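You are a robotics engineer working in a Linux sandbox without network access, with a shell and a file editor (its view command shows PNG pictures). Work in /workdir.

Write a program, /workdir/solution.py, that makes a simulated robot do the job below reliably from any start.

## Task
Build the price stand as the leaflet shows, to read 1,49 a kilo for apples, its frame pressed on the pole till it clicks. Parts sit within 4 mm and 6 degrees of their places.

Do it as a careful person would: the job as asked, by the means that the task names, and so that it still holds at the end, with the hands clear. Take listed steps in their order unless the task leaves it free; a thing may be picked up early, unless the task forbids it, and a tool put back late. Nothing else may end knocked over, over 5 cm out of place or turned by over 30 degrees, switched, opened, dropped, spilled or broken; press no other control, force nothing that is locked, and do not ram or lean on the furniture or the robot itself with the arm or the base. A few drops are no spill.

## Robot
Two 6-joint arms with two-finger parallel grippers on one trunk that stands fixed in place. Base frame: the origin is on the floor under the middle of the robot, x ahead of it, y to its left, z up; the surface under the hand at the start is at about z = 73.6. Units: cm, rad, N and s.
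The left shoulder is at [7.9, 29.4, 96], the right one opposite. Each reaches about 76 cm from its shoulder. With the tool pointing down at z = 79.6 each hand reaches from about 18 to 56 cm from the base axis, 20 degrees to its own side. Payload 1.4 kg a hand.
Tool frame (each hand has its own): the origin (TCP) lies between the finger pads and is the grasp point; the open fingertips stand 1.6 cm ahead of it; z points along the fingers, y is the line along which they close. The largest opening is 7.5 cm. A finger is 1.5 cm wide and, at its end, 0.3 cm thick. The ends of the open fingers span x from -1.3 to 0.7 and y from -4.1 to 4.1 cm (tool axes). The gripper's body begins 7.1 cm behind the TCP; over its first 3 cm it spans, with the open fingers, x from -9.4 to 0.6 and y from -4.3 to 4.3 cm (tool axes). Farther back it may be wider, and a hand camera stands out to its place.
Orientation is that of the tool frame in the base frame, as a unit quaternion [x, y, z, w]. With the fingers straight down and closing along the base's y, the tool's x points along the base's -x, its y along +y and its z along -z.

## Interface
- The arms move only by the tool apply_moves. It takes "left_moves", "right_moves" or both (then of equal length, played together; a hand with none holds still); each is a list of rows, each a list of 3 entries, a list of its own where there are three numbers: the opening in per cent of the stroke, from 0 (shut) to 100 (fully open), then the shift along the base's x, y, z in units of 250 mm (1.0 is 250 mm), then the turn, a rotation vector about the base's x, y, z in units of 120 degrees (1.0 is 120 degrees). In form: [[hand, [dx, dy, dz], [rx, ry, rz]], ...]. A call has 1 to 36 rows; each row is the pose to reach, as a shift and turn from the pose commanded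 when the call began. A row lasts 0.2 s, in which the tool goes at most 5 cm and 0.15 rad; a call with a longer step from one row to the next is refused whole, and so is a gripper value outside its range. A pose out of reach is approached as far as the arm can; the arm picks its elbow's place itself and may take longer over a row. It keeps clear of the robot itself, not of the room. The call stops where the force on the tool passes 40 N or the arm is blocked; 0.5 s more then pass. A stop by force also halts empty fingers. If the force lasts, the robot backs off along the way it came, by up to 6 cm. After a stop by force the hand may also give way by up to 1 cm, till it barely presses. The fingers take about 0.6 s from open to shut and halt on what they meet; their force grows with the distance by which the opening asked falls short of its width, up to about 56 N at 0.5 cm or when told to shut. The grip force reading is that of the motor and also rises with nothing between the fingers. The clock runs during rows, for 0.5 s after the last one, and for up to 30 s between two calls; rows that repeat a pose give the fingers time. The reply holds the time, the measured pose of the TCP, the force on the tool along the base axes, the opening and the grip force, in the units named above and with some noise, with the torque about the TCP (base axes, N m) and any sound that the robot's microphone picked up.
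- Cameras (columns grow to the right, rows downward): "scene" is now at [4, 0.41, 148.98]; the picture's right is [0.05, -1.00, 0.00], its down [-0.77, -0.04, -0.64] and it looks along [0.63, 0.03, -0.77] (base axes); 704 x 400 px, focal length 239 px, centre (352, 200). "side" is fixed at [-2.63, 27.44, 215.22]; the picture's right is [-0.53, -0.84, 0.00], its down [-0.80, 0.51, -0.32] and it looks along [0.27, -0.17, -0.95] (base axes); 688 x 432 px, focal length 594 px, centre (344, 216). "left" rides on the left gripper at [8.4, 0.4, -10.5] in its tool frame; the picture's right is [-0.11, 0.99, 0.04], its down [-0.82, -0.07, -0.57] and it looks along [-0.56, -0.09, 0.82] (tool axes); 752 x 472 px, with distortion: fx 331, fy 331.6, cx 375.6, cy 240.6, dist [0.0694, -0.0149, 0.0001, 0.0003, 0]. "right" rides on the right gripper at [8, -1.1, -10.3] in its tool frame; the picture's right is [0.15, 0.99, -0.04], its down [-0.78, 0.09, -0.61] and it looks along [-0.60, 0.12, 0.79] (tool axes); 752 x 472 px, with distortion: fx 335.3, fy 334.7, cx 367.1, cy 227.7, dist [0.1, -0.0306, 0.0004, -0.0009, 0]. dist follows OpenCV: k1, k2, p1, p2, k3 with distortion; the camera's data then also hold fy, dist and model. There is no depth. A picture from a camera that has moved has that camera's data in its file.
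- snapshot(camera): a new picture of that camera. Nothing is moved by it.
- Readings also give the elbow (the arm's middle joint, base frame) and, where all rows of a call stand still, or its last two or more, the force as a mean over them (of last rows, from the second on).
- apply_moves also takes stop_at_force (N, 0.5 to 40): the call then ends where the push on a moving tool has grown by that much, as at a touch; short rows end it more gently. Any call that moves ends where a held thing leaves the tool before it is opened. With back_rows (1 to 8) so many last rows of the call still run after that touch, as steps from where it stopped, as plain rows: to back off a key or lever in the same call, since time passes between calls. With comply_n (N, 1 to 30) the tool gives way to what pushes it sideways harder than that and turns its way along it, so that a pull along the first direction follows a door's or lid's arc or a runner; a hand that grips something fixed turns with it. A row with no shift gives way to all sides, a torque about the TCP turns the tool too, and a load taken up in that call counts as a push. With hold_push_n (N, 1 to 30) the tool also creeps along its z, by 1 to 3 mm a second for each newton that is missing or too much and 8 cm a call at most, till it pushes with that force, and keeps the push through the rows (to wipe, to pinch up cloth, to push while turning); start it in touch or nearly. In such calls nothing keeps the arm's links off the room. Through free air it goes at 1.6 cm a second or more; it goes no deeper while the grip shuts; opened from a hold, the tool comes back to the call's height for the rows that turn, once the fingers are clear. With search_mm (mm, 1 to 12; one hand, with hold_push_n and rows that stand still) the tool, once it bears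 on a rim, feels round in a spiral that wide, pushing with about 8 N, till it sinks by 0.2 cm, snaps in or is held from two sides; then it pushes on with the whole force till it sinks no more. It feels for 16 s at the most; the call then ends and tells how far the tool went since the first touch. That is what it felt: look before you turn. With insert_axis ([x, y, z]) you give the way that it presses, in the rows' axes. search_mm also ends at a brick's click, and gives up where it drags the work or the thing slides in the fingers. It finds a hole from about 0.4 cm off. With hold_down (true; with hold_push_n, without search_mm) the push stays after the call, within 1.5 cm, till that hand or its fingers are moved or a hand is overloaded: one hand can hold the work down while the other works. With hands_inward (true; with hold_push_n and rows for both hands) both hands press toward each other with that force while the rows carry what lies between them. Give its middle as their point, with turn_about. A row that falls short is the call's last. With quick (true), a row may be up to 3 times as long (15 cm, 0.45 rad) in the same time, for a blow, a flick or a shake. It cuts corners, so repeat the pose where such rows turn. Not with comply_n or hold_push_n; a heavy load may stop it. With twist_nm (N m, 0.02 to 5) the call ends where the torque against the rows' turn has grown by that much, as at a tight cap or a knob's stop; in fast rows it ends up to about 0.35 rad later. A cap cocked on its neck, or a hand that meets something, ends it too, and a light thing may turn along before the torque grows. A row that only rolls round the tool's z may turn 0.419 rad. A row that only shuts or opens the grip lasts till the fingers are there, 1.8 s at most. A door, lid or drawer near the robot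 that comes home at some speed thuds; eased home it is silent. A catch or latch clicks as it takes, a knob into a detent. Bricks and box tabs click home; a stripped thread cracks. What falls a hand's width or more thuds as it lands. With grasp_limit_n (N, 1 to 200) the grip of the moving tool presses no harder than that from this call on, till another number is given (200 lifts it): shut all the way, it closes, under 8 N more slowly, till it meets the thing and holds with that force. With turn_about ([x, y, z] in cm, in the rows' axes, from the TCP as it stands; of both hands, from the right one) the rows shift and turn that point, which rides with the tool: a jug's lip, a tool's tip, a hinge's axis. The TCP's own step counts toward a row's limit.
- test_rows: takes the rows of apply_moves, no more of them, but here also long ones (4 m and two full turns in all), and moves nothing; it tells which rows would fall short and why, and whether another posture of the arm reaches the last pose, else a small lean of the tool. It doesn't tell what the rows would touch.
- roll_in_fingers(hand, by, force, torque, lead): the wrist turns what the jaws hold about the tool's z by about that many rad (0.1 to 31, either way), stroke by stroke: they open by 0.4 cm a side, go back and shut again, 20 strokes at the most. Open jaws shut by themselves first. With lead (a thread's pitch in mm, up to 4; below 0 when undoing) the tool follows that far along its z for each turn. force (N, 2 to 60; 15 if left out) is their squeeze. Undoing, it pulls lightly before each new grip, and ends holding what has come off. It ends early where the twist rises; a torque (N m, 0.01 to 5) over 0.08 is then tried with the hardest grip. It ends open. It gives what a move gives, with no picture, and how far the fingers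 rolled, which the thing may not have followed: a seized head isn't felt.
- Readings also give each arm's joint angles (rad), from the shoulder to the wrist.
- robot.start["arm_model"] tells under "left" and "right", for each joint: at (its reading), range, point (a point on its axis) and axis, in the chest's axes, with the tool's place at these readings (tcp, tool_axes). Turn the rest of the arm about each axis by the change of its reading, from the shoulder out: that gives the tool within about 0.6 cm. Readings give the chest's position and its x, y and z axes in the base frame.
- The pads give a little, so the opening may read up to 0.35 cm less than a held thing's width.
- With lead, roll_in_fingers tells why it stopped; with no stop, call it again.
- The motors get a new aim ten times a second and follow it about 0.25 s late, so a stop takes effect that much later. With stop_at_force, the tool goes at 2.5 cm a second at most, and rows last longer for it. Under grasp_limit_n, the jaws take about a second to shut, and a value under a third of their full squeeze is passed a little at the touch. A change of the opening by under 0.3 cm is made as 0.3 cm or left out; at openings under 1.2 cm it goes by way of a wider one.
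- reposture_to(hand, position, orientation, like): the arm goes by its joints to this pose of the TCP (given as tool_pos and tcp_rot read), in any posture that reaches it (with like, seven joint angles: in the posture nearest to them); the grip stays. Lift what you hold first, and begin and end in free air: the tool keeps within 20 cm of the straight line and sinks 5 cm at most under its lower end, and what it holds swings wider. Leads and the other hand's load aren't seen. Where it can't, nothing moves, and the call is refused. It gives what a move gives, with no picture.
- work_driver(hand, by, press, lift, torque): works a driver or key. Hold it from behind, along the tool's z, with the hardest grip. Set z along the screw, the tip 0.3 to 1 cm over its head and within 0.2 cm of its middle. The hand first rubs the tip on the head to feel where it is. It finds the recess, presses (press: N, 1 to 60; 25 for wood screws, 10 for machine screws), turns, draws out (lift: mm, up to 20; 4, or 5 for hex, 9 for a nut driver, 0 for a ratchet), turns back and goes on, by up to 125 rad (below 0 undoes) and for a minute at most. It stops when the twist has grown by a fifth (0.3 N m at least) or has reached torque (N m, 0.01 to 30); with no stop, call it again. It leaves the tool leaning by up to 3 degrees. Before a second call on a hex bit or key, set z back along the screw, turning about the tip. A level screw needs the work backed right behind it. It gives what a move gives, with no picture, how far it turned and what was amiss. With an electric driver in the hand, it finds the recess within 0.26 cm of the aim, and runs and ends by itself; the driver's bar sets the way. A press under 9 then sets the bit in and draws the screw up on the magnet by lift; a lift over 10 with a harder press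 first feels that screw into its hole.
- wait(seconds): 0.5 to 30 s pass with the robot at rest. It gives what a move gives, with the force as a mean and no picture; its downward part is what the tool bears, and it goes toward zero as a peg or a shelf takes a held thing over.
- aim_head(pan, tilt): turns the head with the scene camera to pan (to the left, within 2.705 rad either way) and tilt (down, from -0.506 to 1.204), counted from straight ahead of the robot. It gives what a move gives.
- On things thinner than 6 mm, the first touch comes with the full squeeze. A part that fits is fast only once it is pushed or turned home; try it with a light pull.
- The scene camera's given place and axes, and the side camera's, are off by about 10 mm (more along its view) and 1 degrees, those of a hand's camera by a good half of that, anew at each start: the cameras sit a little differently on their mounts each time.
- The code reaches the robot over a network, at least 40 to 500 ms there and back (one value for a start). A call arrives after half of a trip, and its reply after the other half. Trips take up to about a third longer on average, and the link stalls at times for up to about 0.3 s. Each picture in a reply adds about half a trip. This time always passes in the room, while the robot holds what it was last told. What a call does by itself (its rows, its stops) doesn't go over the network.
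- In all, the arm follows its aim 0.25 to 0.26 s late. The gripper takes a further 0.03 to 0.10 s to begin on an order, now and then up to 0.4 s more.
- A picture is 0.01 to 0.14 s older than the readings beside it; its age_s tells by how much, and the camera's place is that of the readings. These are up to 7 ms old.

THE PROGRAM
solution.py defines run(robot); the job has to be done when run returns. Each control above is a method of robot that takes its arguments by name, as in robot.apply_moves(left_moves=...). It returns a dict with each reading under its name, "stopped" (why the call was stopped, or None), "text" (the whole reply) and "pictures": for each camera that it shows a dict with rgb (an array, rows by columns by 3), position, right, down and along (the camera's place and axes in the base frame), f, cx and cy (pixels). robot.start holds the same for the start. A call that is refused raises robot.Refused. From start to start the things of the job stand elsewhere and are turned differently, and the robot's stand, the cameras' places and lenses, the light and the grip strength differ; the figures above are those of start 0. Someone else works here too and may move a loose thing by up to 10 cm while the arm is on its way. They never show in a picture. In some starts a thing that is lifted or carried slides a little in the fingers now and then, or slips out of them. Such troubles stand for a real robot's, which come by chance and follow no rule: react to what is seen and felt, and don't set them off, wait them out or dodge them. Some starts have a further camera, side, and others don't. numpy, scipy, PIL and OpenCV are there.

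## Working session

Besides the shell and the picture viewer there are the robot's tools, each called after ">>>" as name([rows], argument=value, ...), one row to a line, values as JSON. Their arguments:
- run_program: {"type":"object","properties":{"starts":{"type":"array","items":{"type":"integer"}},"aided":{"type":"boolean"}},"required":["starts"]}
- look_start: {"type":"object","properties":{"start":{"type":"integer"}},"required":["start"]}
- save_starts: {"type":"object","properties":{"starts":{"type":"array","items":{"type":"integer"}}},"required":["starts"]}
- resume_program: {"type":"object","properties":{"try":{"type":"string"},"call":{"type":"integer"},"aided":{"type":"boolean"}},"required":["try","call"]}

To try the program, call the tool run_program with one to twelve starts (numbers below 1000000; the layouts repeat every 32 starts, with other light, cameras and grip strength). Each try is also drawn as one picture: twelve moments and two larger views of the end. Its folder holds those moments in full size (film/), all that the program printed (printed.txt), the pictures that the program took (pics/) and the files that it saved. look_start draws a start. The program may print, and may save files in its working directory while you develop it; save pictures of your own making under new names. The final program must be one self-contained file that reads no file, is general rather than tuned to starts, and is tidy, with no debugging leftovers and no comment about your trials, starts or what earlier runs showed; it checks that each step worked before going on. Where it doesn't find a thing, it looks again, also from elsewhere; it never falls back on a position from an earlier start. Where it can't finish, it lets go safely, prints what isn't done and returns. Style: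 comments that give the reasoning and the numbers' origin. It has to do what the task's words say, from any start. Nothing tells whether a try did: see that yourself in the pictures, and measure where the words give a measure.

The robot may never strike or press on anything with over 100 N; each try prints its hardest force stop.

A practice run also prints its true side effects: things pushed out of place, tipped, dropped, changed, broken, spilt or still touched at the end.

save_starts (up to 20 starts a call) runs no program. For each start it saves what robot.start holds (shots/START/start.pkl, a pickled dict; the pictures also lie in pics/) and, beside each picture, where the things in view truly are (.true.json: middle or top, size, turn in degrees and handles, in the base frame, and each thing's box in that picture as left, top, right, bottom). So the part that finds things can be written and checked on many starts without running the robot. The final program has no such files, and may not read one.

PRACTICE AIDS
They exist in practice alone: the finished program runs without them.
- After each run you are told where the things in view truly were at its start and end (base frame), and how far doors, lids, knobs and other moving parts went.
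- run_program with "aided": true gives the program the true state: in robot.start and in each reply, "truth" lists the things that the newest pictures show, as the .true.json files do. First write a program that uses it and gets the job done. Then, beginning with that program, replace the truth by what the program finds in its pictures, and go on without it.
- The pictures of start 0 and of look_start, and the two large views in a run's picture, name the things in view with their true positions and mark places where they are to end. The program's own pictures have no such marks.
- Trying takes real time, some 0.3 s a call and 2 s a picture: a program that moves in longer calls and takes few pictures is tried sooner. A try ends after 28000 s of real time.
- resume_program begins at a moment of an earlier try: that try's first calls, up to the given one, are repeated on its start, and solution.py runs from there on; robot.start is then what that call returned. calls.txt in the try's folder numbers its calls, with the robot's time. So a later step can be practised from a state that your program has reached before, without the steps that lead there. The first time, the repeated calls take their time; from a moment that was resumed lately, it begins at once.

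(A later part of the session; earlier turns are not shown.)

```bash
cd /workdir && cat src/b_arm.py
```

```text
# ------------------------------------------------------------------ the arms
# Link lengths and joint ranges are those of robot.start["arm_model"], counted
# from the upright arm: base turn, shoulder, elbow, wrist pitch, yaw and roll.

SHOULDER = {"left": vec(6, 30, 96), "right": vec(6, -30, 96)}
UPPER, FORE, CRANK = 26.4, np.hypot(6, 24.5), np.arctan2(6, 24.5)
WRIST, TCP = 7.4, vec(4.4, 0, 16.63)
LOWEST = vec(-2.0, -1.536, CRANK + 0.1, -1.536, -1.536, -2.059)
HIGHEST = vec(2.0, 2.059, 3.054, 1.536, 1.536, 2.059)
STROKE = 7.5
DOWN = ry(np.pi)
# Each joint is a spring with dry friction: it rests about LAG short of its aim,
# and cannot step less than STICK. SPRING is its stiffness in N cm per rad.
LAG = vec(0.01, 0.031, 0.021, 0.025, 0.021, 0.016)
STICK = 0.004
SPRING = vec(8000, 8000, 8000, 1000, 1000, 1000)
# The readings are the motors'. By the cameras, a link trails its motor by FLEX of
# the motor's own lag, and by PLAY where gravity doesn't take the backlash up.
FLEX, PLAY = 0.07, vec(0.0025, 0, 0, 0.001, 0.0015, 0.0015)
# What the readings may be off by, at the tool; measured against the cameras.
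READING = vec(0.6, 0.6, 0.6, 0.04, 0.04, 0.04)
# Most of that stems from fixed offsets, about this large, of the six joints, the
# tool and the arm's foot. SCATTER is the rest, which changes with the posture.
OFFSETS = np.r_[0.01, 0.01, 0.01, 0.02, 0.02, 0.02, READING / 4, 0.4, 0.4, 0.4]
SCATTER = vec(0.3, 0.3, 0.3, 0.008, 0.008, 0.008)


class Trouble(Exception):
    """A step did not work; the text tells why."""


def links(side, q):
    """Poses of upper arm, forearm, wrist link and tool."""
    a, b, c, d, e, f = np.moveaxis(q, -1, 0)
    upper = shift(*SHOULDER[side]) @ rz(a) @ shift(2, 0, 0) @ ry(b)
    fore = upper @ shift(0, 0, UPPER) @ ry(c)
    wrist = fore @ shift(-6, 0, 24.5) @ ry(d)
    return upper, fore, wrist, wrist @ shift(0, 0, WRIST) @ rx(e) @ rz(f) @ shift(*TCP)


def forward(side, q):
    return links(side, q)[3]


def inverse(side, M, offsets=0):
    """Joint angles for a tool pose, and their slack: how far they stay from the
    joints' ends and from the stretched arm, in cm of the tool's way."""
    x, y, z = np.moveaxis(M[..., :3, 3] - M[..., :3, :3] @ TCP - SHOULDER[side], -1, 0)
    a = np.arctan2(y, x)
    N = rz(-a) @ M
    pitch = np.arctan2(N[..., 0, 2], N[..., 2, 2]) % (2 * np.pi)
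    out, up = np.hypot(x, y) - 2 - WRIST * np.sin(pitch), z - WRIST * np.cos(pitch)
    bend = np.arccos(np.clip((out ** 2 + up ** 2 - UPPER ** 2 - FORE ** 2) / (2 * UPPER * FORE), -1, 1))
    b = np.arctan2(out, up) - np.arctan2(FORE * np.sin(bend), UPPER + FORE * np.cos(bend))
    q = np.stack([a, b, bend + CRANK, pitch - b - bend - CRANK, -np.arcsin(np.clip(N[..., 1, 2], -1, 1)),
                  np.arctan2(N[..., 1, 0], N[..., 1, 1])], axis=-1) - offsets
    room = 20 * (np.minimum(q - LOWEST, HIGHEST - q) - LAG)
    room[..., 2] = np.minimum(UPPER + FORE - 0.15 - np.hypot(out, up), 20 * (HIGHEST[2] - q[..., 2]))
    return q, room.min(-1)


def friction(q):
    """The shoulder's friction grows with the arm's leverage on it."""
    return vec(1, 0.65 + 0.63 * max(np.sin(q[1]), -0.2), 1, 1, 1, 1)


def finger_corners(width):
    """One finger as two convex pieces, measured in the hand camera's pictures:
    x, thickness behind the pad and z in the tool's axes."""
    waist = [[0.76, 0, -1.4], [0.76, 0.62, -1.4], [-2.9, 0, -1.4], [-2.9, 0.4, -1.4]]
    tip = [[x, y, 1.57] for x in (-0.55, 0.55) for y in (0, 0.28)] + [[-1.8, 0, 0.15], [-1.8, 0.3, 0.15]]
    root = [[0.92, 2.1, -5.1], [0.8, 2.4, -7], [0.8, 0, -7], [-6.6, 0, -7], [-6.6, 1.5, -7]]
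    return [np.array(piece + waist) + [0, width / 2, 0] for piece in (tip, root)]


# Balls (x, y, z, radius) that cover the links, sized from the head camera's
# pictures with up to 1 cm to spare. A finger's y counts from its pad.
LINK_BALLS = [[[0, 0, 13, 5], [0, 0, 20, 5.5]],
              [[-2, 0, 0, 7.5], [-6, 0, 7, 5.5], [-6, 0, 13, 5], [-6, 0, 19, 5]],
              [[0, 0, 0, 5.5], [0, 0, WRIST, 5], [-4.3, 0, WRIST, 5.2]]]
BODY_BALLS = [[-4.4, 0, -13, 4.5]] + [[x, y, -9.6, 3.2] for x in (-1.8, -7) for y in (-2, 2)]
FINGER_BALLS = [[0.3, 0.1, 1.35, 0.27], [-0.35, 0.1, 1.35, 0.27], [0.3, 0.15, 0.5, 0.35], [-1.1, 0.1, 0.5, 0.35],
                [0.3, 0.25, -0.6, 0.4], [-0.9, 0.2, -0.6, 0.4], [-2, 0.2, -0.6, 0.4],
                [0.3, 0.45, -2, 0.55], [-1.2, 0.4, -2, 0.55], [-2.7, 0.4, -2, 0.55],
                [0, 0.8, -3.6, 0.85], [-1.7, 0.7, -3.6, 0.85], [-3.5, 0.6, -3.6, 0.85],
                [-0.4, 1.3, -5.7, 1.3], [-2.8, 1.2, -5.7, 1.3], [-5, 1.1, -5.7, 1.3],
                [-0.8, 1.2, -8, 1.7], [-4.2, 1.2, -8, 1.7], [-7.5, 1.2, -8, 1.7]]


def placed(M, balls):
    balls = np.asarray(balls, float)
    centres = apply(M, balls[:, :3])
    return np.concatenate([centres, np.broadcast_to(balls[:, 3:], centres.shape[:-1] + (1,))], axis=-1)


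class Arm:
    """One arm: what it was told, where it reads to be and where it truly is."""

    def __init__(self, robot, side):
        self.robot, self.side = robot, side
        self.aim, self.opening = self.motors(robot.start), STROKE
        self.read(robot.start)
        self.lag = np.array([-LAG, LAG])    # for moving down and up; learned as it goes
        self.mount = self.given_mount = inv(forward(side, self.q)) @ camera_pose(robot.start["pictures"][side])
        self.forget()
        self.held, self.in_hand = None, None    # a part's name, and its pose in the tool's axes
        self.grasp = None                   # the tool's planned pose in that part's axes
        self.firm = None                    # the opening at which it was gripped
        self.load = 0                       # that part's weight, N
        self.view = None                    # its camera's last picture
        self.other = None                   # the other arm
        self.heard = ""                     # the sounds during its moves since the last grasp

    def forget(self):
        """Takes the readings for true again."""
        self.foot, self.offsets = np.eye(4), np.zeros(6)
        self.error = self.usual = np.eye(4)     # the tool's own offset, in this posture and on the whole
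        self.checked = None                     # the read pose at which the true one was last seen
        self.sightings = []                     # joint angles, and what they told of the offsets

    def snapshot(self):
        self.view = View(self.robot.snapshot(camera=self.side)["pictures"][self.side])
        return self.view

    def motors(self, reply):
        R = Rotation.from_quat(reply[self.side + "_tcp_rot"]).as_matrix()
        return inverse(self.side, pose(R, reply[self.side + "_tool_pos"]))[0]

    def read(self, reply):
        lead = self.aim - self.motors(reply)
        self.q = self.aim - (1 + FLEX) * lead - PLAY * np.clip(1.5 * lead / LAG, -1, 1)
        self.width = reply[self.side + "_width"]

    def true(self, q):
        return self.foot @ forward(self.side, q + self.offsets) @ self.error

    @property
    def tool(self):
        return self.true(self.q)

    @property
    def camera(self):
        return self.tool @ self.mount

    @property
    def doubt(self):
        """How much of the readings' error may be new since it was last seen."""
        if self.checked is None:
            return 2.0      # at first the things' places are as unsure
        distance, angle = apart(self.checked, forward(self.side, self.q))
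        return min(0.2 + distance / 25 + angle / 0.8, 1.0)

    def seen_at(self, camera, checked):
        """Notes where pictures put the hand's camera. If that was checked against
        other things, the fixed offsets are fitted anew to all postures so far."""
        tool, read = camera @ inv(self.mount), forward(self.side, self.q)
        if checked:
            joints = twist(inv(read) @ forward(self.side, self.q + 1e-4 * np.eye(6))).T / 1e-4
            rows = np.c_[np.c_[joints, np.eye(6), adjoint(inv(read))[:, :3]] * OFFSETS, twist(inv(read) @ tool)]
            self.sightings = [s for s in self.sightings if norm(s[0] - self.q) > 0.3] + [(self.q, rows / SCATTER[:, None])]
            rows = np.vstack([rows for _, rows in self.sightings] + [np.eye(15, 16)])
            fitted = OFFSETS * np.linalg.lstsq(rows[:, :-1], rows[:, -1], rcond=None)[0]
            self.offsets, self.usual, self.foot, self.checked = fitted[:6], untwist(fitted[6:12]), shift(*fitted[12:]), read
        self.error = inv(self.foot @ forward(self.side, self.q + self.offsets)) @ tool

    def squared(self):
        """The held part's pose in the tool, put flat between the pads."""
        off = inv(self.in_hand @ self.grasp)
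        return inv(self.grasp @ shift(off[0, 3], 0, off[2, 3]) @ ry(np.arctan2(off[0, 2], off[2, 2])))

    def joints(self, tool):
        return inverse(self.side, inv(self.foot) @ tool @ inv(self.error), self.offsets)

    def hand(self, tool, width, load=()):
        """The hand's balls at a tool pose, with those of a load in the tool's axes."""
        lens = apply(self.mount, [0, 0, -0.8])
        parts = [placed(tool, [*BODY_BALLS, [*lens, 2.6], [*(lens + [0, 0, -10]) / 2, 1.5], *load])]
        parts += [placed(tool @ shift(0, s * width / 2, 0), np.array(FINGER_BALLS) * [1, s, 1, 1]) for s in (1, -1)]
        return np.concatenate(parts, axis=-2)

    def balls(self, q, width, load=()):
        """Nine balls for the links, seven for the hand's body, then the rest."""
        *arm, tool = (self.foot @ M for M in links(self.side, q + self.offsets))
        parts = [placed(M, balls) for M, balls in zip(arm, LINK_BALLS)]
        return np.concatenate(parts + [self.hand(tool @ self.error, width, load)], axis=-2)

    def send(self, aims):
        """Plays joint aims as rows, split where they would be too long."""
        aims = np.clip(aims, LOWEST + 0.003, HIGHEST - 0.003)
        while len(aims):
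            rows = [self.aim]
            for aim in aims:
                distance, angle = apart(forward(self.side, rows[-1]), forward(self.side, aim))
                rows += list(np.linspace(rows[-1], aim, int(max(distance / 4.2, angle / 0.13)) + 2)[1:])
            start, goals = forward(self.side, self.aim), forward(self.side, np.array(rows[1:37]))
            shifts, turns = (goals - start)[:, :3, 3] / 25, twist(goals @ inv(start))[:, 3:] / rad(120)
            moves = [[100 * self.opening / STROKE, s.tolist(), t.tolist()] for s, t in zip(shifts, turns)]
            reply = self.robot.apply_moves(**{self.side + "_moves": moves})
            self.aim, aims = rows[:37][-1], rows[37:]
            self.heard += str(reply.get("heard", ""))
            self.read(reply)
            if reply["stopped"] or "out of reach" in reply["text"]:
                short = reply["stopped"] or np.abs(self.aim - self.q).max() > 0.2
                self.reset(reply)
                self.other.reset(reply)
                if short:
                    raise Trouble(f"the {self.side} arm was stopped ({reply['stopped'] or 'out of reach'})")

    def reset(self, reply):
        """A stop, or a row that falls short, changes the poses from which both
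        arms' rows count. So the present pose is commanded outright."""
        self.aim = np.clip(self.motors(reply), LOWEST + 0.01, HIGHEST - 0.01)
        M = forward(self.side, self.aim)
        with contextlib.suppress(self.robot.Refused):
            reply = self.robot.reposture_to(hand=self.side, position=M[:3, 3].tolist(), like=reply[self.side + "_joint angles"],
                                            orientation=Rotation.from_matrix(M[:3, :3]).as_quat().tolist())
        self.read(reply)

    def bend(self, q, force):
        """How far the aims must lead for the tool to push upward with that force."""
        levers = (forward(self.side, q + 1e-4 * np.eye(6)) - forward(self.side, q))[:, 2, 3] / 1e-4
        return (1 + FLEX) * force * levers / SPRING

    def skid(self):
        """Which way the held part's lower end slides for each cm that the arm is
        sent on after that has touched down, since the wrist gives most."""
        way = ((self.true(self.q + self.bend(self.q, 0.1)) - self.tool) @ self.in_hand)[:3, 3]
        return way / way[2] - UP

    def follow(self, path, free=True):
        """Takes the joints along a path. Each aim leads by its joint's lag, and a
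        joint with next to nothing to do is left stuck. A move through free air
        shows the lags anew."""
        aims, at, way = [], self.q.copy(), np.zeros(6, int)
        lag = self.lag * friction(at)
        lead = np.clip(self.aim - at - self.bend(at, self.load), *(0.7 * lag + 0.3 * lag[::-1]))
        for q in path:
            moves = np.abs(q - at) > 0.75 * STICK
            rising = (q > at).astype(int)
            extra = 0.2 * (2 * rising - 1) * np.abs(self.bend(q, self.load))    # a load adds friction
            lead = np.where(moves, self.lag[rising, range(6)] * friction(q) + extra, lead)
            if not aims:    # take up the slack first, so that all joints start together
                aims.append(at + 0.8 * lead + self.bend(at, self.load))
            at, way = np.where(moves, q, at), np.where(moves, 2 * rising - 1, way)
            aims.append(at + lead + self.bend(q, self.load))
        self.send(aims + aims[-1:])
        if free and apart(forward(self.side, self.q), forward(self.side, at))[0] > 3:
            raise Trouble(f"the {self.side} arm didn't get where it was sent")
        if free and self.load < 3:
            for j in np.flatnonzero(way):
                self.lag[int(way[j] > 0), j] += 0.5 * np.clip(at[j] - self.q[j], -0.015, 0.015)
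            self.lag = np.clip(self.lag, [-1.8 * LAG, 0.3 * LAG], [-0.3 * LAG, 1.8 * LAG])

    def press(self, force):
        """Pushes straight down with that force and lets up again."""
        bend, lag = self.bend(self.q, -force), self.lag * friction(self.q)
        lead = np.where(np.abs(bend) > STICK, lag[(bend > 0).astype(int), range(6)], lag.mean(0))
        self.send([self.q + lead + share * bend for share in (0, 0.25, 0.5, 0.75, 1, 1, 1, 1, 0.5)]
                  + [self.q + lag.mean(0)] * 2)

    def travel(self, corners):
        """Goes straight in joint space from corner to corner, easing in and out."""
        path = []
        for a, b in zip([self.q] + corners, corners):
            poses = forward(self.side, np.linspace(a, b, 9))
            distance, angle = apart(poses[:-1], poses[1:])
            n = int(np.maximum(distance / 2.5, angle / 0.09).sum()) + 2
            path += [a + (b - a) * (1 - np.cos(np.pi * k / n)) / 2 for k in range(1, n + 1)]
        self.follow(path)
        if self.doubt > 0.9:
            self.error = self.usual

    def trace(self, corners, step, free=False):
        """Moves the true tool along straight lines from pose to pose. It pauses at
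        each, since the trailing joints would cut the corner."""
        path, slack = self.joints(np.array([M for a, b in zip([self.tool] + corners, corners)
                                            for M in [*straight(a, b, step), b, b, b]][:-3]))
        if slack[-1] < -0.8:
            raise Trouble(f"the {self.side} hand can't reach that far")
        self.follow(path, free)

    def line(self, *corners, step=1.0):
        """Straight moves through free air."""
        self.trace(list(corners), step, free=True)

    def settle(self, tool, tolerance, at=np.eye(4)):
        """Brings the tool within a tolerance: three lengths and three angles, of
        the pose `at` that rides on it. Stuck joints stay put exactly, so each try
        moves only the set of joints that promises the least miss, counting 2 mrad
        of scatter for every joint that moves."""
        for _ in range(5):
            back = inv(self.tool @ at)
            miss = twist(back @ tool @ at) / tolerance
            if norm(miss) < 1:
                return
            J = (twist(back @ self.true(self.q + 1e-4 * np.eye(6)) @ at) / tolerance).T / 1e-4
            options = [(miss @ miss, np.zeros(6))]
            for chosen in map(np.array, itertools.product((False, True), repeat=6)):
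                step = np.zeros(6)
                step[chosen] = np.linalg.lstsq(J[:, chosen], miss, rcond=None)[0]
                inside = (self.q + step > LOWEST + LAG) & (self.q + step < HIGHEST - LAG)
                if np.all((np.abs(step) > STICK)[chosen]) and np.all(inside[chosen]):
                    options.append((np.sum((J @ step - miss) ** 2) + np.sum((0.002 * J[:, chosen]) ** 2), step))
            step = min(options, key=lambda option: option[0])[1]
            if not step.any():
                return
            self.follow([self.q + step])

    def grip(self, opening):
        self.opening = float(np.clip(opening, 0, STROKE))
        self.follow([self.q])


def camera_pose(picture):
    U, _, V = np.linalg.svd(np.stack([picture[k] for k in ("right", "down", "along")], axis=1))
    return pose(U @ V, picture["position"])
```

```bash
cd /workdir && cat src/f_survey.py
```

```text
# ------------------------------------------------------------ finding things

def ramp(x, a, b):
    return np.clip((x - a) / (b - a), 0, 1)


def tints(view, camera, table):
    """Soft masks of the things' colours. They are judged by log ratios against
    the table's own colour, which cancels the light's and the camera's cast."""
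    x, y = grid(range(22, 60, 2), range(-44, 45, 2))
    local = apply(inv(camera), np.c_[x, y, np.full(len(x), table)])
    pixels = view.project(local[local[:, 2] > 1])
    colours = np.array(sorted(view.sample(view.rgb, pixels[None, view.usable(pixels)])[0].astype(float), key=sum))
    # Things and fingers cover up to half of these points, and all are darker.
    top = np.median(colours[int(0.6 * len(colours)):], axis=0)
    r, g, b = np.log((cv2.GaussianBlur(view.rgb, (0, 0), 0.8) + 4.0) / (top + 4)).astype(np.float32).transpose(2, 0, 1)
    light, neutral = (r + g + b) / 3, ramp(np.maximum(abs(r - g), g - b), 0.25, 0.12)
    return {"dark": neutral * ramp(light, -0.35, -0.6), "pale": neutral * ramp(light, -0.9, -0.6),
            "grey": neutral * ramp(b - r, 0.04, 0.11) * ramp(light, -0.7, -0.45),
            "wood": ramp(r - b, 0.1, 0.22) * ramp(r - g, -0.1, 0),
            "yellow": ramp((r - b) * (1 + 0.6 * ramp(g, -0.2, -0.05)), 0.55, 0.85),      # paler where the light falls on it
            "green": ramp(g - r, 0.08, 0.2) * ramp(g - b, -0.1, 0), "red": r - g, "light": light,
            "print": ramp(cv2.GaussianBlur(neutral * abs(light - cv2.GaussianBlur(light, (0, 0), 3)), (0, 0), 5), 0.02, 0.08)}


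def find_brink(view, camera, table):
    """The table's near edge as x at y = 0 and a slope: the farthest line along most
    of which the top gives way to something darker, be it the robot's platform."""
    light, y = tints(view, camera, table)["light"], np.arange(-30, 31)
    lines = np.transpose(grid(np.arange(15, 40, 0.25), np.arange(-0.25, 0.25, 0.01)))
    x = lines[:, :1] + lines[:, 1:] * y
    top, beyond = (view.sample(light, view.project(apply(inv(camera), shift(x + dx, y, table)[..., :3, 3]))) for dx in (0.6, -0.3))
    share = np.mean((top > -0.25) & (beyond < top - 0.1), axis=1)
    return lines[np.argmax(share + 0.3 * lines[:, 0] * (share > min(0.65, 0.8 * share.max())))]


# What a thing shows from afar: one or two rectangles as tint, middle and half sides.
PATCHES = {
    "foot": [("dark", (0, 0, 0.8), (6.5, 6.5, 0))],
    "board": [("wood", (0, 0, 1), (13.5, 6, 0)), ("green", (*CARD_HOLDER, 8), (9, 0, 4))],
    "rack": [("wood", (0, 0, 1), (10.5, 6, 0)), *[("yellow", (*slot, 4.9), (2, 0, 1.9)) for slot in SLOTS]],
    "leaflet": [("print", (0, 0, 14), (21, 0, 14))],
    "frame": [("grey", (0, 0, 4.7), (9.45, 0, 2.7)), ("grey", (0, 0, 1), (1, 0, 1))],
    "pole": [("dark", (0, 0, 7.8), (0.5, 0, 0.8)), ("pale", (0, 0, 4.5), (0.7, 0, 2.5))],
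    "tile": [("yellow", (0, 0, 2.9), (2, 0, 2.9))],
    "card": [("green", (0, 0, 6.25), (9, 0, 6.25))],
}
# How it can rest: its turns about x and its own z in degrees, and its origin's height.
STANCES = {"foot": [(0, 0, 0)], "board": [(0, 0, 0)], "rack": [(0, 0, 0)], "leaflet": [(-19, 0, 0)],
           "frame": [(90, 0, 1.3), (-90, 0, 1.3)], "pole": [(0, 0, 0), (90, 0, 0.7)],
           "tile": [(0, 0, 0), (90, 0, 0.2)], "card": [(0, 0, 0), (90, 0, 0.2)]}
# A tile that was dropped may also lean on a slot's wall or stand on its side.
FALLEN = [(65, 0, 0.2), (90, 32, 1.2), (90, 90, 2)]
# Where to look first for the parts that have a holder.
HOLDERS = {"card": ("board", CARD_HOLDER), "pole": ("board", POLE_HOLDER),
           **{f"tile {k + 1}": ("rack", slot) for k, slot in enumerate(SLOTS)}}
# Into how many equal turns about z its shape falls.
SYMMETRY = {"foot": 4, "pole": 4, "rack": 2, "tile": 2, "card": 2}
# The tiles' red figures as far as they show above the rack, in cells of 2.5 by 3 mm.
FIGURES = dict(zip(("one", "four", "nine", "kilo", "six", "seven"), np.reshape([c == "#" for c in "".join("""
    .......... .......... .......... .......... .......... ..........
    ...##..... ...#####.. ...####... ....##.... ..######.. .########.
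    .####..... ...#####.. ..######.. ...###.... ..#######. .########.
    .####..... ...#####.. .###..###. ...###.... .###..###. .....####.
    ..###..... ..######.. .###..###. ....##.... .###...... .....###..
    ..###..... ..##.###.. .###..###. .......... .###...... .....###..
    ..###..... ..##.###.. .###..###. .......... .#######.. ....###...
    ..###..... .###.###.. .########. .......... .########. ....###...
    ..###..... .##..###.. ..#######. ..#....... .###..###. ...####...
    ..###..... .##..###.. ......###. ..##.###.. .###..###. ...###....
    ..###..... .########. ......###. ..##.###.. .###..###. ...###....
    ..###..##. .########. .###..###. ..##.#.#.. ..##..##.. ..####....
    """.split())], (12, 6, 10)).swapaxes(0, 1).reshape(6, -1)))
ANYWHERE = 62, (48, 0)      # radius and middle of the table's part within reach


class Survey(Rig):
    """Finding things by their colours first and then by their edges."""

    def paint(self, fit, v, name):
        """A function that rates poses of a thing by the colours in a view. Where
        known things or the fingers may hide it, the colour counts half."""
        world, view, camera = self.world, fit.views[v], fit.poses[v]
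        masks, kind = tints(view, camera, world.table), kind_of(name)
        covered, taken = 1 - view.free, np.zeros_like(view.free)
        corners = [(taken, apply(arm.tool, piece * [1, s, 1])) for arm in self.arms if arm.side == v
                   for piece in finger_corners(arm.width) + [HAND_CORNERS] for s in (1, -1)]
        for other in set(world.poses) - {name}:
            alike = PATCHES[kind_of(other)][0][0] == PATCHES[kind][0][0] or other == "leaflet"
            corners += [(taken if alike else covered, apply(world.poses[other], np.transpose(grid(*box.reshape(3, 2)))))
                        for box in np.array(BOXES[kind_of(other)])[:, :6] * world.size(other)]
        for image, points in corners:
            cv2.fillConvexPoly(image, cv2.convexHull(view.project(apply(inv(camera), points)).astype(np.int32)), 1)

        def look_up(mask, poses, points):
            pixels = view.project(apply(inv(camera) @ poses, points * world.size(name)))
            x, y = np.moveaxis(np.clip(pixels + 0.5, 0, [view.width - 1, view.height - 1]).astype(int), -1, 0)
            return mask[y, x].mean(-1)

        def rate(poses, middle_only=False):
            scores = []
            for tint, middle, half in PATCHES[kind]:
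                plain = masks[tint] * (1 - taken) * view.free
                if middle_only:
                    return look_up(plain, poses, middle + np.transpose(grid(*[np.unique([-h, 0, h]) * 0.6 for h in half])))
                steps = np.transpose(grid(*[np.linspace(-1, 1, 5 if h > 2 or not scores else 3) if h else [0] for h in half]))
                rim = steps[abs(steps).max(1) == 1] * (half + min(0.3 + 0.1 * max(half), 1.3) * np.ones(3))
                scores.append(look_up(np.maximum(plain, 0.5 * (covered | taken)), poses, middle + 0.85 * steps * half)
                              - 0.6 * look_up(plain, poses, middle + rim))
            return 0.6 * scores[0] + 0.4 * np.mean(scores[1:] or scores, axis=0)

        return rate

    def guesses(self, fit, v, name, around, radius):
        """The likeliest distinct poses of a thing within a radius, by colour."""
        world, kind, rate = self.world, kind_of(name), self.paint(fit, v, name)
        step = 0.4 if kind in ("pole", "tile") else 1
        x, y = grid(*[np.arange(c - radius, c + radius, step) for c in around[:2]])
        spots = shift(x, y, world.table)[(x > 17) & (np.hypot(x - around[0], y - around[1]) < radius)]
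        if len(STANCES[kind]) > 1:
            spots[:, 2, 3] = world.ground(spots[:, :3, 3])
        chosen, corners = [], np.transpose(grid(*world.hull(name)[0].reshape(3, 2))) + UP
        for angle, roll, height in STANCES[kind] + FALLEN * (kind == "tile" and name in JOINTS):
            stance = world.at(0, 0, height) @ rx(rad(angle)) @ rz(rad(roll))
            stance = shift(*-apply(stance, world.size(name) * vec(*PATCHES[kind][0][1]))[:2], 0) @ stance
            share = rate(spots @ rz(-np.pi / 2) @ stance, True)
            likely = spots[np.argsort(-share)[:np.clip(np.sum(share > 0.2), 1, 1500)]]
            yaws = rad(np.arange(0, 360 / (SYMMETRY.get(kind, 1) if angle == 0 else 1), 7.5))
            yaws = yaws[np.sin(yaws) < -0.5] if kind == "leaflet" else yaws     # it is read from the front
            poses = (likely[:, None] @ rz(yaws) @ stance).reshape(-1, 4, 4)
            score, points = rate(poses), apply(poses, corners)
            if kind == "pole" and angle:    # its shaft may have the table's colour, so edges have to tell how it lies
                best, shape = np.argsort(-score)[:4000], world.shape(name)
                score[best] += fit.views[v].support(inv(fit.poses[v]) @ poses[best], shape.points, shape.tangents).mean(1)
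            for _ in range(6 // len(STANCES[kind])):
                i = np.argmax(score)
                chosen.append(poses[i])
                score[norm(points - points[i], axis=2).max(1) < 4 * step] = 0
        return chosen, rate

    def seek(self, views, v, name, radius, around=None):
        """Looks for a thing by its colour in one of the views and fits its edges in
        all of them. A thing that is found is put into the world."""
        world, kind, found = self.world, kind_of(name), []
        fit = self.scene([], views, without=world.family(name), margin=0.1)
        guesses, rate = self.guesses(fit, v, name, world.middle(name) if around is None else around, radius)
        rates = [rate] + [self.paint(fit, "scene", name) for other in views if v != other == "scene"]
        before = world.poses.get(name)
        for M in guesses + [before] * (before is not None):
            if rate(M[None])[0] < 0.3:
                continue
            twins = M @ rz(2 * np.pi * np.arange(4) / SYMMETRY.get(kind, 1))
            M, fit.ties = twins[np.argmin(apart(twins, rz(-np.pi / 2) if before is None else before)[1])], []
            fit.add_body(name, world.shape(name), M)
            for rider in world.family(name)[1:]:
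                fit.add_body(rider, world.shape(rider), M @ inv(before) @ world.poses[rider], on=name)
            fit.tie("base", name, (1, 0.5, 1, 0.07, 0.12, 0.07) if lying(M) else (1, 1, 0.1, 0.02, 0.02, 0.15))
            for camera in views:
                fit.tie("base", camera, READING / 50)
            fit.solve((4, 3, 2))
            M = best_of(fit, [{}] + [{name: other} for other in self.alternatives(fit, name, 2)], (3, 2)).poses[name]
            colour, (edges, count) = np.mean([rate(M[None])[0] for rate in rates]), fit.quality()
            self.note(name, M, colour, edges)
            shows = max(rate(M[None], True)[0] for rate in rates) > 0.15
            if shows and colour > 0.3 and edges > 0.2 and colour + edges > 0.8:
                # Edges tell less if few show or if they are seen from afar. And most
                # likely a part is still where it was thought to be.
                trust = (0.7 if v == "scene" else 1.5) * count / (count + 10)
                moved = 0 if before is None or name in PLATES else np.minimum(apart(M, before), 1).sum()
                found.append((colour + trust * edges - 0.12 * moved, M))
        if found:
            # One view tells the distance poorly, but nothing lies under the table.
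            M = max(found, key=lambda hit: hit[0])[1]
            sight, sunk = (fit.poses[v] - M)[:3, 3], world.table - world.balls(name, M, 0)[:, 2].min()
            world.settle(name, shift(*max(sunk - 0.1, 0) * sight / sight[2]) @ M if lying(M) else M)
        return bool(found)

    def note(self, *a):
        pass

    def overview(self, pan=0.1):
        """A picture of the whole table from the head."""
        self.robot.aim_head(pan=pan, tilt=0.95)
        picture = self.robot.snapshot(camera="scene")["pictures"]["scene"]
        self.head = camera_pose(picture)
        return {"scene": View(picture)}

    def merge(self, views, names):
        """Fits things and cameras together. Pictures leave the size and the place
        of the whole open; those follow from where the cameras and the table
        should be."""
        for _ in range(4):
            old, fit = self.world, self.scene(names, views).solve((5, 3, 2))
            read = {"scene": self.head, **{arm.side: forward(arm.side, arm.q) @ arm.mount for arm in self.arms}}
            rows = [vec(0, 0, 1, old.table, TABLE) / 0.6, vec(0, 0, 0, 1, 1) / 0.06]
            for v in views:
                rows += list(np.c_[np.eye(3), fit.poses[v][:3, 3], read[v][:3, 3]] / (1.5 if v == "scene" else vec([0.8], [0.8], [0.4])))
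            *offset, growth = np.linalg.lstsq(np.array(rows)[:, :4], np.array(rows)[:, 4], rcond=None)[0]
            poses = {n: pose(M[:3, :3], growth * M[:3, 3] + offset) for n, M in fit.poses.items()}
            self.world = World(old.scale * growth, growth * old.table + offset[2], old.poses, old.rests)
            self.world.update({name: poses[name] for name in names})
            self.head_error = inv(self.head) @ poses["scene"]
            for arm in self.arms:
                if arm.side in views:
                    arm.seen_at(poses[arm.side], True)

    def close_up(self, spot, direction):
        """A picture of a spot by the nearer hand that gets there, from about that
        direction. The plates in view show where its camera truly is."""
        for arm in sorted(self.arms, key=lambda arm: norm(SHOULDER[arm.side] - spot)):
            self.park(arm.other)
            if self.face(arm, spot + 3 * np.r_[np.eye(3), -np.eye(3)[:2]], lambda u: 3 * u @ unit(direction), (20, 25, 30)):
                with contextlib.suppress(Trouble):
                    self.look([arm], PLATES)
                return {arm.side: arm.view}, arm.side
        raise Trouble("no hand gets to look there")

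    def figure(self, views, v, name):
        """Reads a tile or the card and turns its pose the right way round. Gives
        the figure, "apples" or "back", or None where the view is too poor."""
        world, view, camera = self.world, views[v], self.scene([], views).poses[v]
        masks = tints(view, camera, world.table)
        squarely = unit(world.middle(name) - camera[:3, 3]) @ world.poses[name][:3, 1]
        M = world.poses[name] @ rz(np.pi * (squarely < 0))
        ways = [M] + [M @ turn([0, np.pi, 0], world.shape(name).middle)] * int(lying(M))     # lying, it has no up

        def sample(tint, way, x, z):
            points = np.stack(np.atleast_2d(x, 0 * x - 0.2, z), axis=-1) * world.scale
            return view.sample(masks[tint] * view.free, view.project(apply(inv(camera) @ way, points)))

        if abs(squarely) < 0.25:
            return None
        if name == "card":
            # The front is green between the apples and the words, the back white.
            green = sample("green", M, *grid(np.arange(-8, 8.5), np.arange(7, 12.1, 0.5))).mean()
            label = "apples" if green > 0.3 else "back" if green < 0.1 else None
        else:
            z, x = grid(5.15 - 0.3 * np.arange(12), 0.25 * np.arange(-4.5, 5))
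            dx, dz = grid(*[np.linspace(-0.3, 0.3, 7)] * 2)
            reds = [sample("red", way, x + dx[:, None], z + dz[:, None]) for way in ways]
            # Print varies by over 0.15, and the right figure correlates by over 0.8.
            # A back only has a small dark mark near its top.
            if np.median(reds[0].std(1)) < 0.08:
                least, spot = 0, grid(np.arange(-1, 1, 0.1), np.arange(3.6, 5.2, 0.1))
                readings = [(np.ptp(sample("light", way, *spot)), "back", k) for k, way in enumerate(ways)]
            else:
                # A nine that has fallen is not to be taken for the six.
                least, readings = 0.72, [(np.corrcoef(cells, red)[0, 1:].max(), label, k) for k, red in enumerate(reds)
                                         for label, cells in FIGURES.items() if (label, name) != ("six", "tile nine") or not lying(M)]
            (second, _, _), (best, label, k) = sorted([(-1, "", 0)] + readings)[-2:]
            plain = np.mean([sample(tint, M, x, z) for tint in ("yellow", "wood")]) > 0.72     # a gleam pales it
            if best < max(least, second + 0.1) or not (plain or best > 0.85 and label != "back"):
                return None
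            M = ways[k]
        world.poses[name] = M @ rz(np.pi * (label == "back"))
        return label

    def read_tiles(self, views, v):
        """Names the tiles after their figures. One that is turned away is looked
        at from behind, unless it is the only one left."""
        world = self.world
        labels = {name: None for name in world.poses if kind_of(name) == "tile"}
        for attempt in range(6):
            for name in labels:
                if labels[name] not in FIGURES:
                    labels[name] = self.figure(views, v, name) or labels[name]
            twice = {label for label in FIGURES if list(labels.values()).count(label) > 1}
            labels = {name: None if label in twice else label for name, label in labels.items()}
            unread = sorted((name for name in labels if labels[name] not in FIGURES), key=lambda n: world.middle(n)[0])
            left = set(FIGURES) - set(labels.values())
            if len(left) == len(unread) == 1 and labels[unread[0]]:
                labels[unread.pop()] = left.pop()
            if not unread or not any("tile " + label in JOINTS for label in left):
                break
            name = unread[attempt % len(unread)]
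            views, v = self.close_up(world.middle(name) + 2 * UP, world.poses[name][:3, :3] @ [self.rng.normal(0, 0.2), -1, 0.6])
            self.seek(views, v, name, 3)
        for name, label in labels.items():
            if label in FIGURES:
                world.poses["tile " + label], world.rests["tile " + label] = world.poses.pop(name), world.rests.pop(name)
        for name in set(JOINTS) - set(world.poses) - {"frame"}:
            raise Trouble(f"the {name} can't be told from the others")

    def find(self, name, spot):
        """Looks for a part round a spot with the hands, from a new side each time.
        A tile is only taken for the right one by its figure, unless it lies on it."""
        world, direction = self.world, vec(-0.7, 0, 1)
        for attempt in range(1, 6):
            views, v = self.close_up(spot, direction)
            direction = apply(rz(2.0 * attempt), [-0.7, 0, 1])
            if not self.seek(views, v, name, 16, spot):
                continue
            if kind_of(name) not in ("tile", "card") or name not in JOINTS:
                return
            label, M = self.figure(views, v, name), world.poses[name]
            if f"tile {label}" == name or label == "apples" or label == "back" and (name == "card" or lying(M)):
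                return
            if label in FIGURES:
                world.settle("tile " + label, M)
            elif attempt % 2:
                spot, direction = world.middle(name), 0.6 * UP - M[:3, 1] if abs(M[2, 1]) < 0.6 else direction + 2 * UP
        raise Trouble(f"the {name} can't be found")

    def survey(self, attempt):
        """Finds everything: roughly from the head, then closely with both hands."""
        self.world, self.head_error = World(1.0, TABLE), np.eye(4)
        for arm in self.arms:
            arm.forget()
            self.park(arm)
            self.calibrate(arm)
        views = self.overview(0.1 + 0.25 * attempt * (-1) ** attempt)
        self.find_plates(views)
        for name in ("leaflet", "frame"):
            self.seek(views, "scene", name, *ANYWHERE)
        eyes = dict(zip(sorted(("board", "rack"), key=lambda n: -self.world.middle(n)[1]), self.arms))
        for plate, arm in eyes.items():
            M = self.world.poses[plate]
            front = unit(UP - M[:3, 1] * np.sign(M[0, 1]))
            if not self.face(arm, apply(M, np.transpose(grid([-7, 7], [-4, 4], [4.5]))), lambda u: 3 * u @ front,
                             (29, 33), self.world.poses):
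                raise Trouble(f"no hand gets to look at the {plate}")
            self.look([arm], [plate], [plate])
            views[arm.side] = arm.view
        self.find_parts(views, eyes)
        self.brink = find_brink(views["scene"], self.head @ self.head_error, self.world.table)

    def find_plates(self, views):
        """Finds the foot, the board and the rack in the head's picture. The foot's
        plain outline gives the things' size first. The parts are put into their
        holders, as a first guess."""
        for name in PLATES:
            if not self.seek(views, "scene", name, *ANYWHERE):
                raise Trouble(f"the {name} can't be found")
            if name == "foot":
                self.merge(views, [name])
            for part, (plate, spot) in HOLDERS.items():
                if plate == name:
                    self.world.settle(part, self.world.poses[plate] @ self.world.at(*spot, 1))
            self.seek(views, "scene", name, 5)
        self.merge(views, list(self.world.poses))

    def find_parts(self, views, eyes):
        """Finds the parts in the head's picture and in those of the hand that looks
        at their plate, and tells their fronts from their backs."""
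        others, head = [name for name in ("leaflet", "frame") if name in self.world.poses], self.head @ self.head_error
        self.merge(views, PLATES)
        for name in others:
            self.world.move(name, self.head @ self.head_error @ inv(head) @ self.world.poses[name])
            self.seek(views, "scene", name, 6)
        for name, (plate, _) in HOLDERS.items():
            if not any(self.seek(views, eyes[plate].side, name, radius) for radius in (3.5 if plate == "rack" else 7, 16)):
                self.find(name, self.world.middle(name))
        if not self.figure(views, eyes["board"].side, "card"):
            self.find("card", self.world.middle("card"))
        self.read_tiles(views, eyes["rack"].side)
        if "frame" not in others:       # only the card can hide it from the head
            self.find("frame", self.world.middle("card") + [10, 0, 0])
```

```bash
cd /workdir && sed -n 60,251p src/d_world.py
```

```text
    The fits have half a millimetre of play, less than the arms can hit. So a part
    finds the opening by touch, on a `way` of x, y, height over the rim, share of
    the tilt about its corner, and yaw. The way overshoots by some millimetres,
    which the soft arm takes up."""

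    def __init__(self, parent, seat, depth, way, corner=0, tilt=(0, 0)):
        self.parent, self.seat, self.depth = parent, seat, depth
        self.way, self.corner, self.tilt = way, vec(corner, 0, 0), vec(*tilt, 0)

    def poses(self, scale):
        """The way as poses in the seat's axes."""
        return [shift(x, y, z + self.depth * scale) @ turn(share * self.tilt + yaw * UP, scale * self.corner)
                for x, y, z, share, yaw in self.way]


def pocket(x):
    """A tile comes tilted and off to one side, slides down along the middle wall
    till its low corner is in, is drawn sideways against the post and set upright."""
    return Joint("frame", (x, -0.515, 2.75), 3.07, corner=-2, tilt=(0.04, -0.2), way=[
        (0.75, -0.3, 1.3, 1, -0.04), (0.75, -0.3, -0.15, 1, -0.04), (0.75, 0.6, -0.25, 1, -0.04),
        (0.6, 0.6, -0.65, 1, -0.04), (-0.7, 0.6, -0.7, 1, -0.04), (-0.7, 0.6, -0.65, 0.65, 0.04),
        (-0.4, 0.4, -1.2, 0, 0.02), (0, 0.1, -1.6, 0, 0)])


# A square peg rubs round on the rim, ever wider and harder, till it drops in.
SPIRAL = [(0, 0, 0.6, 0, 0), (0, 0, -0.25, 0, 0),
          *[(r * np.cos(15 * np.pi * r), r * np.sin(15 * np.pi * r), -0.1 - r, 0, 0) for r in np.linspace(0.2, 0.6, 19)],
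          (0, 0, -0.7, 0, 0), (0, 0, -1.2, 0, 0)]
# In the leaflet's order.
JOINTS = {
    "foot": Joint("table", (0, 0, 0), 0, [(0, 0, 1.5, 0, 0)]),
    "pole": Joint("foot", (0, 0, 0.8), 2.39, SPIRAL),
    "frame": Joint("pole", (0, 0, 7), 1.6, SPIRAL),
    "tile one": pocket(-6.9), "tile four": pocket(-2.3), "tile nine": pocket(2.3), "tile kilo": pocket(6.9),
    # The card comes up against the tiles' backs, then slides down along the back wall.
    "card": Joint("frame", (0, 0.405, 2.75), 4.65, corner=9, tilt=(0, 0.085), way=[
        (-0.8, 0.15, 1.8, 1, 0), (-0.8, 0.15, -0.2, 1, 0), (-0.8, -0.8, -0.3, 1, 0), (-0.8, -0.8, -0.9, 1, 0),
        (-0.8, 0.6, -0.95, 1, 0), (-0.8, 0.6, -1.4, 1, 0), (0.7, 0.5, -1.45, 1, 0), (0.5, 0.7, -1.7, 0, -0.02),
        (-0.4, 0.7, -1.9, 0, 0.02), (0, 0.2, -2.5, 0, 0)]),
}


def kind_of(name):
    return name.split()[0]


def lying(M):
    return M[2, 2] < 0.9


class World:
    """Where the things are believed to be, and the room that they leave."""

    def __init__(self, scale, table, poses=(), rests=()):
        self.scale, self.table = scale, table
        self.shapes = {kind: Shape(boxes, self.size(kind)) for kind, boxes in BOXES.items()}
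        self.poses = dict(poses)
        self.rests = dict(rests)    # name: (what it rests on, how loosely, its seat there if it has one)

    def size(self, name):
        return 1 if name == "leaflet" else self.scale

    def shape(self, name):
        return self.shapes[kind_of(name)]

    def at(self, x, y, z):
        """A shift given in the parts' nominal measures."""
        return shift(x * self.scale, y * self.scale, z * self.scale)

    def level(self, M):
        """The nearest pose that stands flat on the table."""
        return shift(*M[:2, 3], self.table) @ rz(yaw_of(M))

    def hull(self, name):
        return np.array(HULLS[kind_of(name)])[:, :6] * self.size(name)

    def middle(self, name):
        return apply(self.poses[name], self.shape(name).middle)

    def over(self, name, points):
        """Which of the points are over a thing's plate."""
        return np.all(abs(apply(inv(self.poses[name]), points)[..., :2]) < self.hull(name)[0, [1, 3]], axis=-1)

    def ground(self, points):
        """The height of the table, or of the plate, under each point."""
        return self.table + sum(self.over(n, points) * self.hull(n)[0, 5] for n in PLATES if n in self.poses)

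    def move(self, name, M):
        """Puts a thing elsewhere, with all that rests on it."""
        for other, (parent, _, _) in self.rests.items():
            if parent == name and other in self.poses:
                self.move(other, M @ inv(self.poses[name]) @ self.poses[other])
        self.poses[name] = M

    def update(self, poses):
        for name in sorted(poses, key=lambda n: -len(self.family(n))):
            self.move(name, poses[name])

    def settle(self, name, M):
        """Notes a thing as resting loosely where it was found."""
        self.move(name, M)
        if name in PLATES or name == "leaflet":
            self.rests[name] = ("table", ON_TABLE if name in PLATES else LYING, None)
            return
        plate = next((n for n in PLATES if n in self.poses and self.over(n, self.middle(name))), "table")
        self.rests[name] = (plate, LYING if lying(M) else STANDING, None)

    def family(self, name):
        """A thing and all that rests on it."""
        return [name] + [n for other, rest in self.rests.items() if rest[0] == name for n in self.family(other)]

    def company(self, name):
        """All that rests, directly or not, on the same thing as this one."""
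        parent = self.rests[name][0]
        return self.company(parent) if parent in self.poses else self.family(name)

    def balls(self, name, M=np.eye(4), radius=0.2):
        """Small balls along the edges of a thing's hull."""
        points = []
        for box in self.hull(name):
            lo, hi = box[0::2] + radius, np.maximum(box[1::2] - radius, box[0::2] + radius)
            axes = [np.linspace(a, b, int(np.ceil((b - a) / 2.5 - 0.1)) + 1) for a, b in zip(lo, hi)]
            points += list(np.transpose(grid(*axes)))
        return placed(M, np.c_[points, np.full(len(points), radius)])

    def room(self, balls, without=(), only=None, table=True):
        """The least gap between the balls and the things, for each set of balls."""
        names = [n for n in only or self.poses if n not in without]
        boxes = [(self.poses[n], box) for n in names for box in self.hull(n)]
        gap = np.full(balls.shape[:-1], 9.0)
        if only is None:
            boxes += [(np.eye(4), np.array(box)) for box in TRUNK]
            if table:
                gap = np.minimum(gap, balls[..., 2] - balls[..., 3] - self.table)
        points, radii, gap = balls[..., :3].reshape(-1, 3), balls[..., 3].ravel(), gap.ravel()
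        for M, box in boxes:
            beyond = np.abs(apply(inv(M @ shift(*(box[0::2] + box[1::2]) / 2)), points)) - (box[1::2] - box[0::2]) / 2
            outside = np.maximum(beyond, 0)
            gap = np.minimum(gap, np.sqrt(np.einsum("ij,ij->i", outside, outside)) - radii)
        return gap.reshape(balls.shape[:-1]).min(-1)


def gap_between(a, b):
    """The least gap between two sets of balls."""
    squares = (np.sum(a[..., :3] ** 2, -1)[..., :, None] + np.sum(b[..., :3] ** 2, -1)[..., None, :]
               - 2 * a[..., :3] @ np.swapaxes(b[..., :3], -1, -2))
    return (np.sqrt(np.maximum(squares, 0)) - a[..., :, None, 3] - b[..., None, :, 3]).min((-1, -2))


def arm_gap(a, b):
    """The room between two arms' balls. The robot itself halts when links or
    hand bodies come within 4 cm of each other."""
    return np.minimum(gap_between(a, b), gap_between(a[..., :16, :], b[..., :16, :]) - 3.5)


def find_route(start, goal, room, rng):
    """Corners of a way in joint space on which `room` stays at 2 cm, or near the
    ends at what it is there. Corners are drawn round the two ends and between
    them, mostly with the shoulder drawn back, which lifts the hand."""
    reach = vec(40, 40, 35, 25, 20, 12)     # cm that a rad of each joint moves the hand
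    ends = np.minimum(room(np.array([start, goal])) - 0.25, 2)

    def length(a, b):
        return norm((b - a) * reach, axis=-1)

    def free(a, b):
        for step in (12, 1.5):
            path = np.linspace(a, b, int(length(a, b) / step) + 3)[1:-1]
            need = np.minimum(ends[0] + 0.1 * length(start, path), ends[1] + 0.1 * length(path, goal))
            if np.any(room(path) < np.minimum(need, 2)):
                return False
        return True

    if free(start, goal):
        return [goal]
    middles = start + rng.choice([0, 0, 0.25, 0.5, 0.75, 1, 1], (1000, 1)) * (goal - start)
    spread = rng.uniform(0.2, 1.6, (1000, 1)) * (rng.normal(size=(1000, 6)) * [0.25, 0.2, 0.3, 0.3, 0.25, 0.3]
                                                 - [0, 0.3, 0, 0, 0, 0])
    corners = np.clip(middles + spread, LOWEST + 0.1, HIGHEST - 0.1)
    corners = corners[room(corners) > 2.5]
    trees = [[start]], [[goal]]
    for corner in sorted(corners, key=lambda q: length(start, q) + length(q, goal))[::2]:
        ways = []
        for tree in trees:
            nearest = sorted(tree[1:], key=lambda way: length(way[-1], corner) + 10 * len(way))[:1]
            way = next((way + [corner] for way in tree[:1] + nearest if free(way[-1], corner)), None)
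            if way:
                tree.append(way)
                ways.append(way)
        if len(ways) == 2:
            return ways[0][1:] + ways[1][-2::-1]
    return None
```

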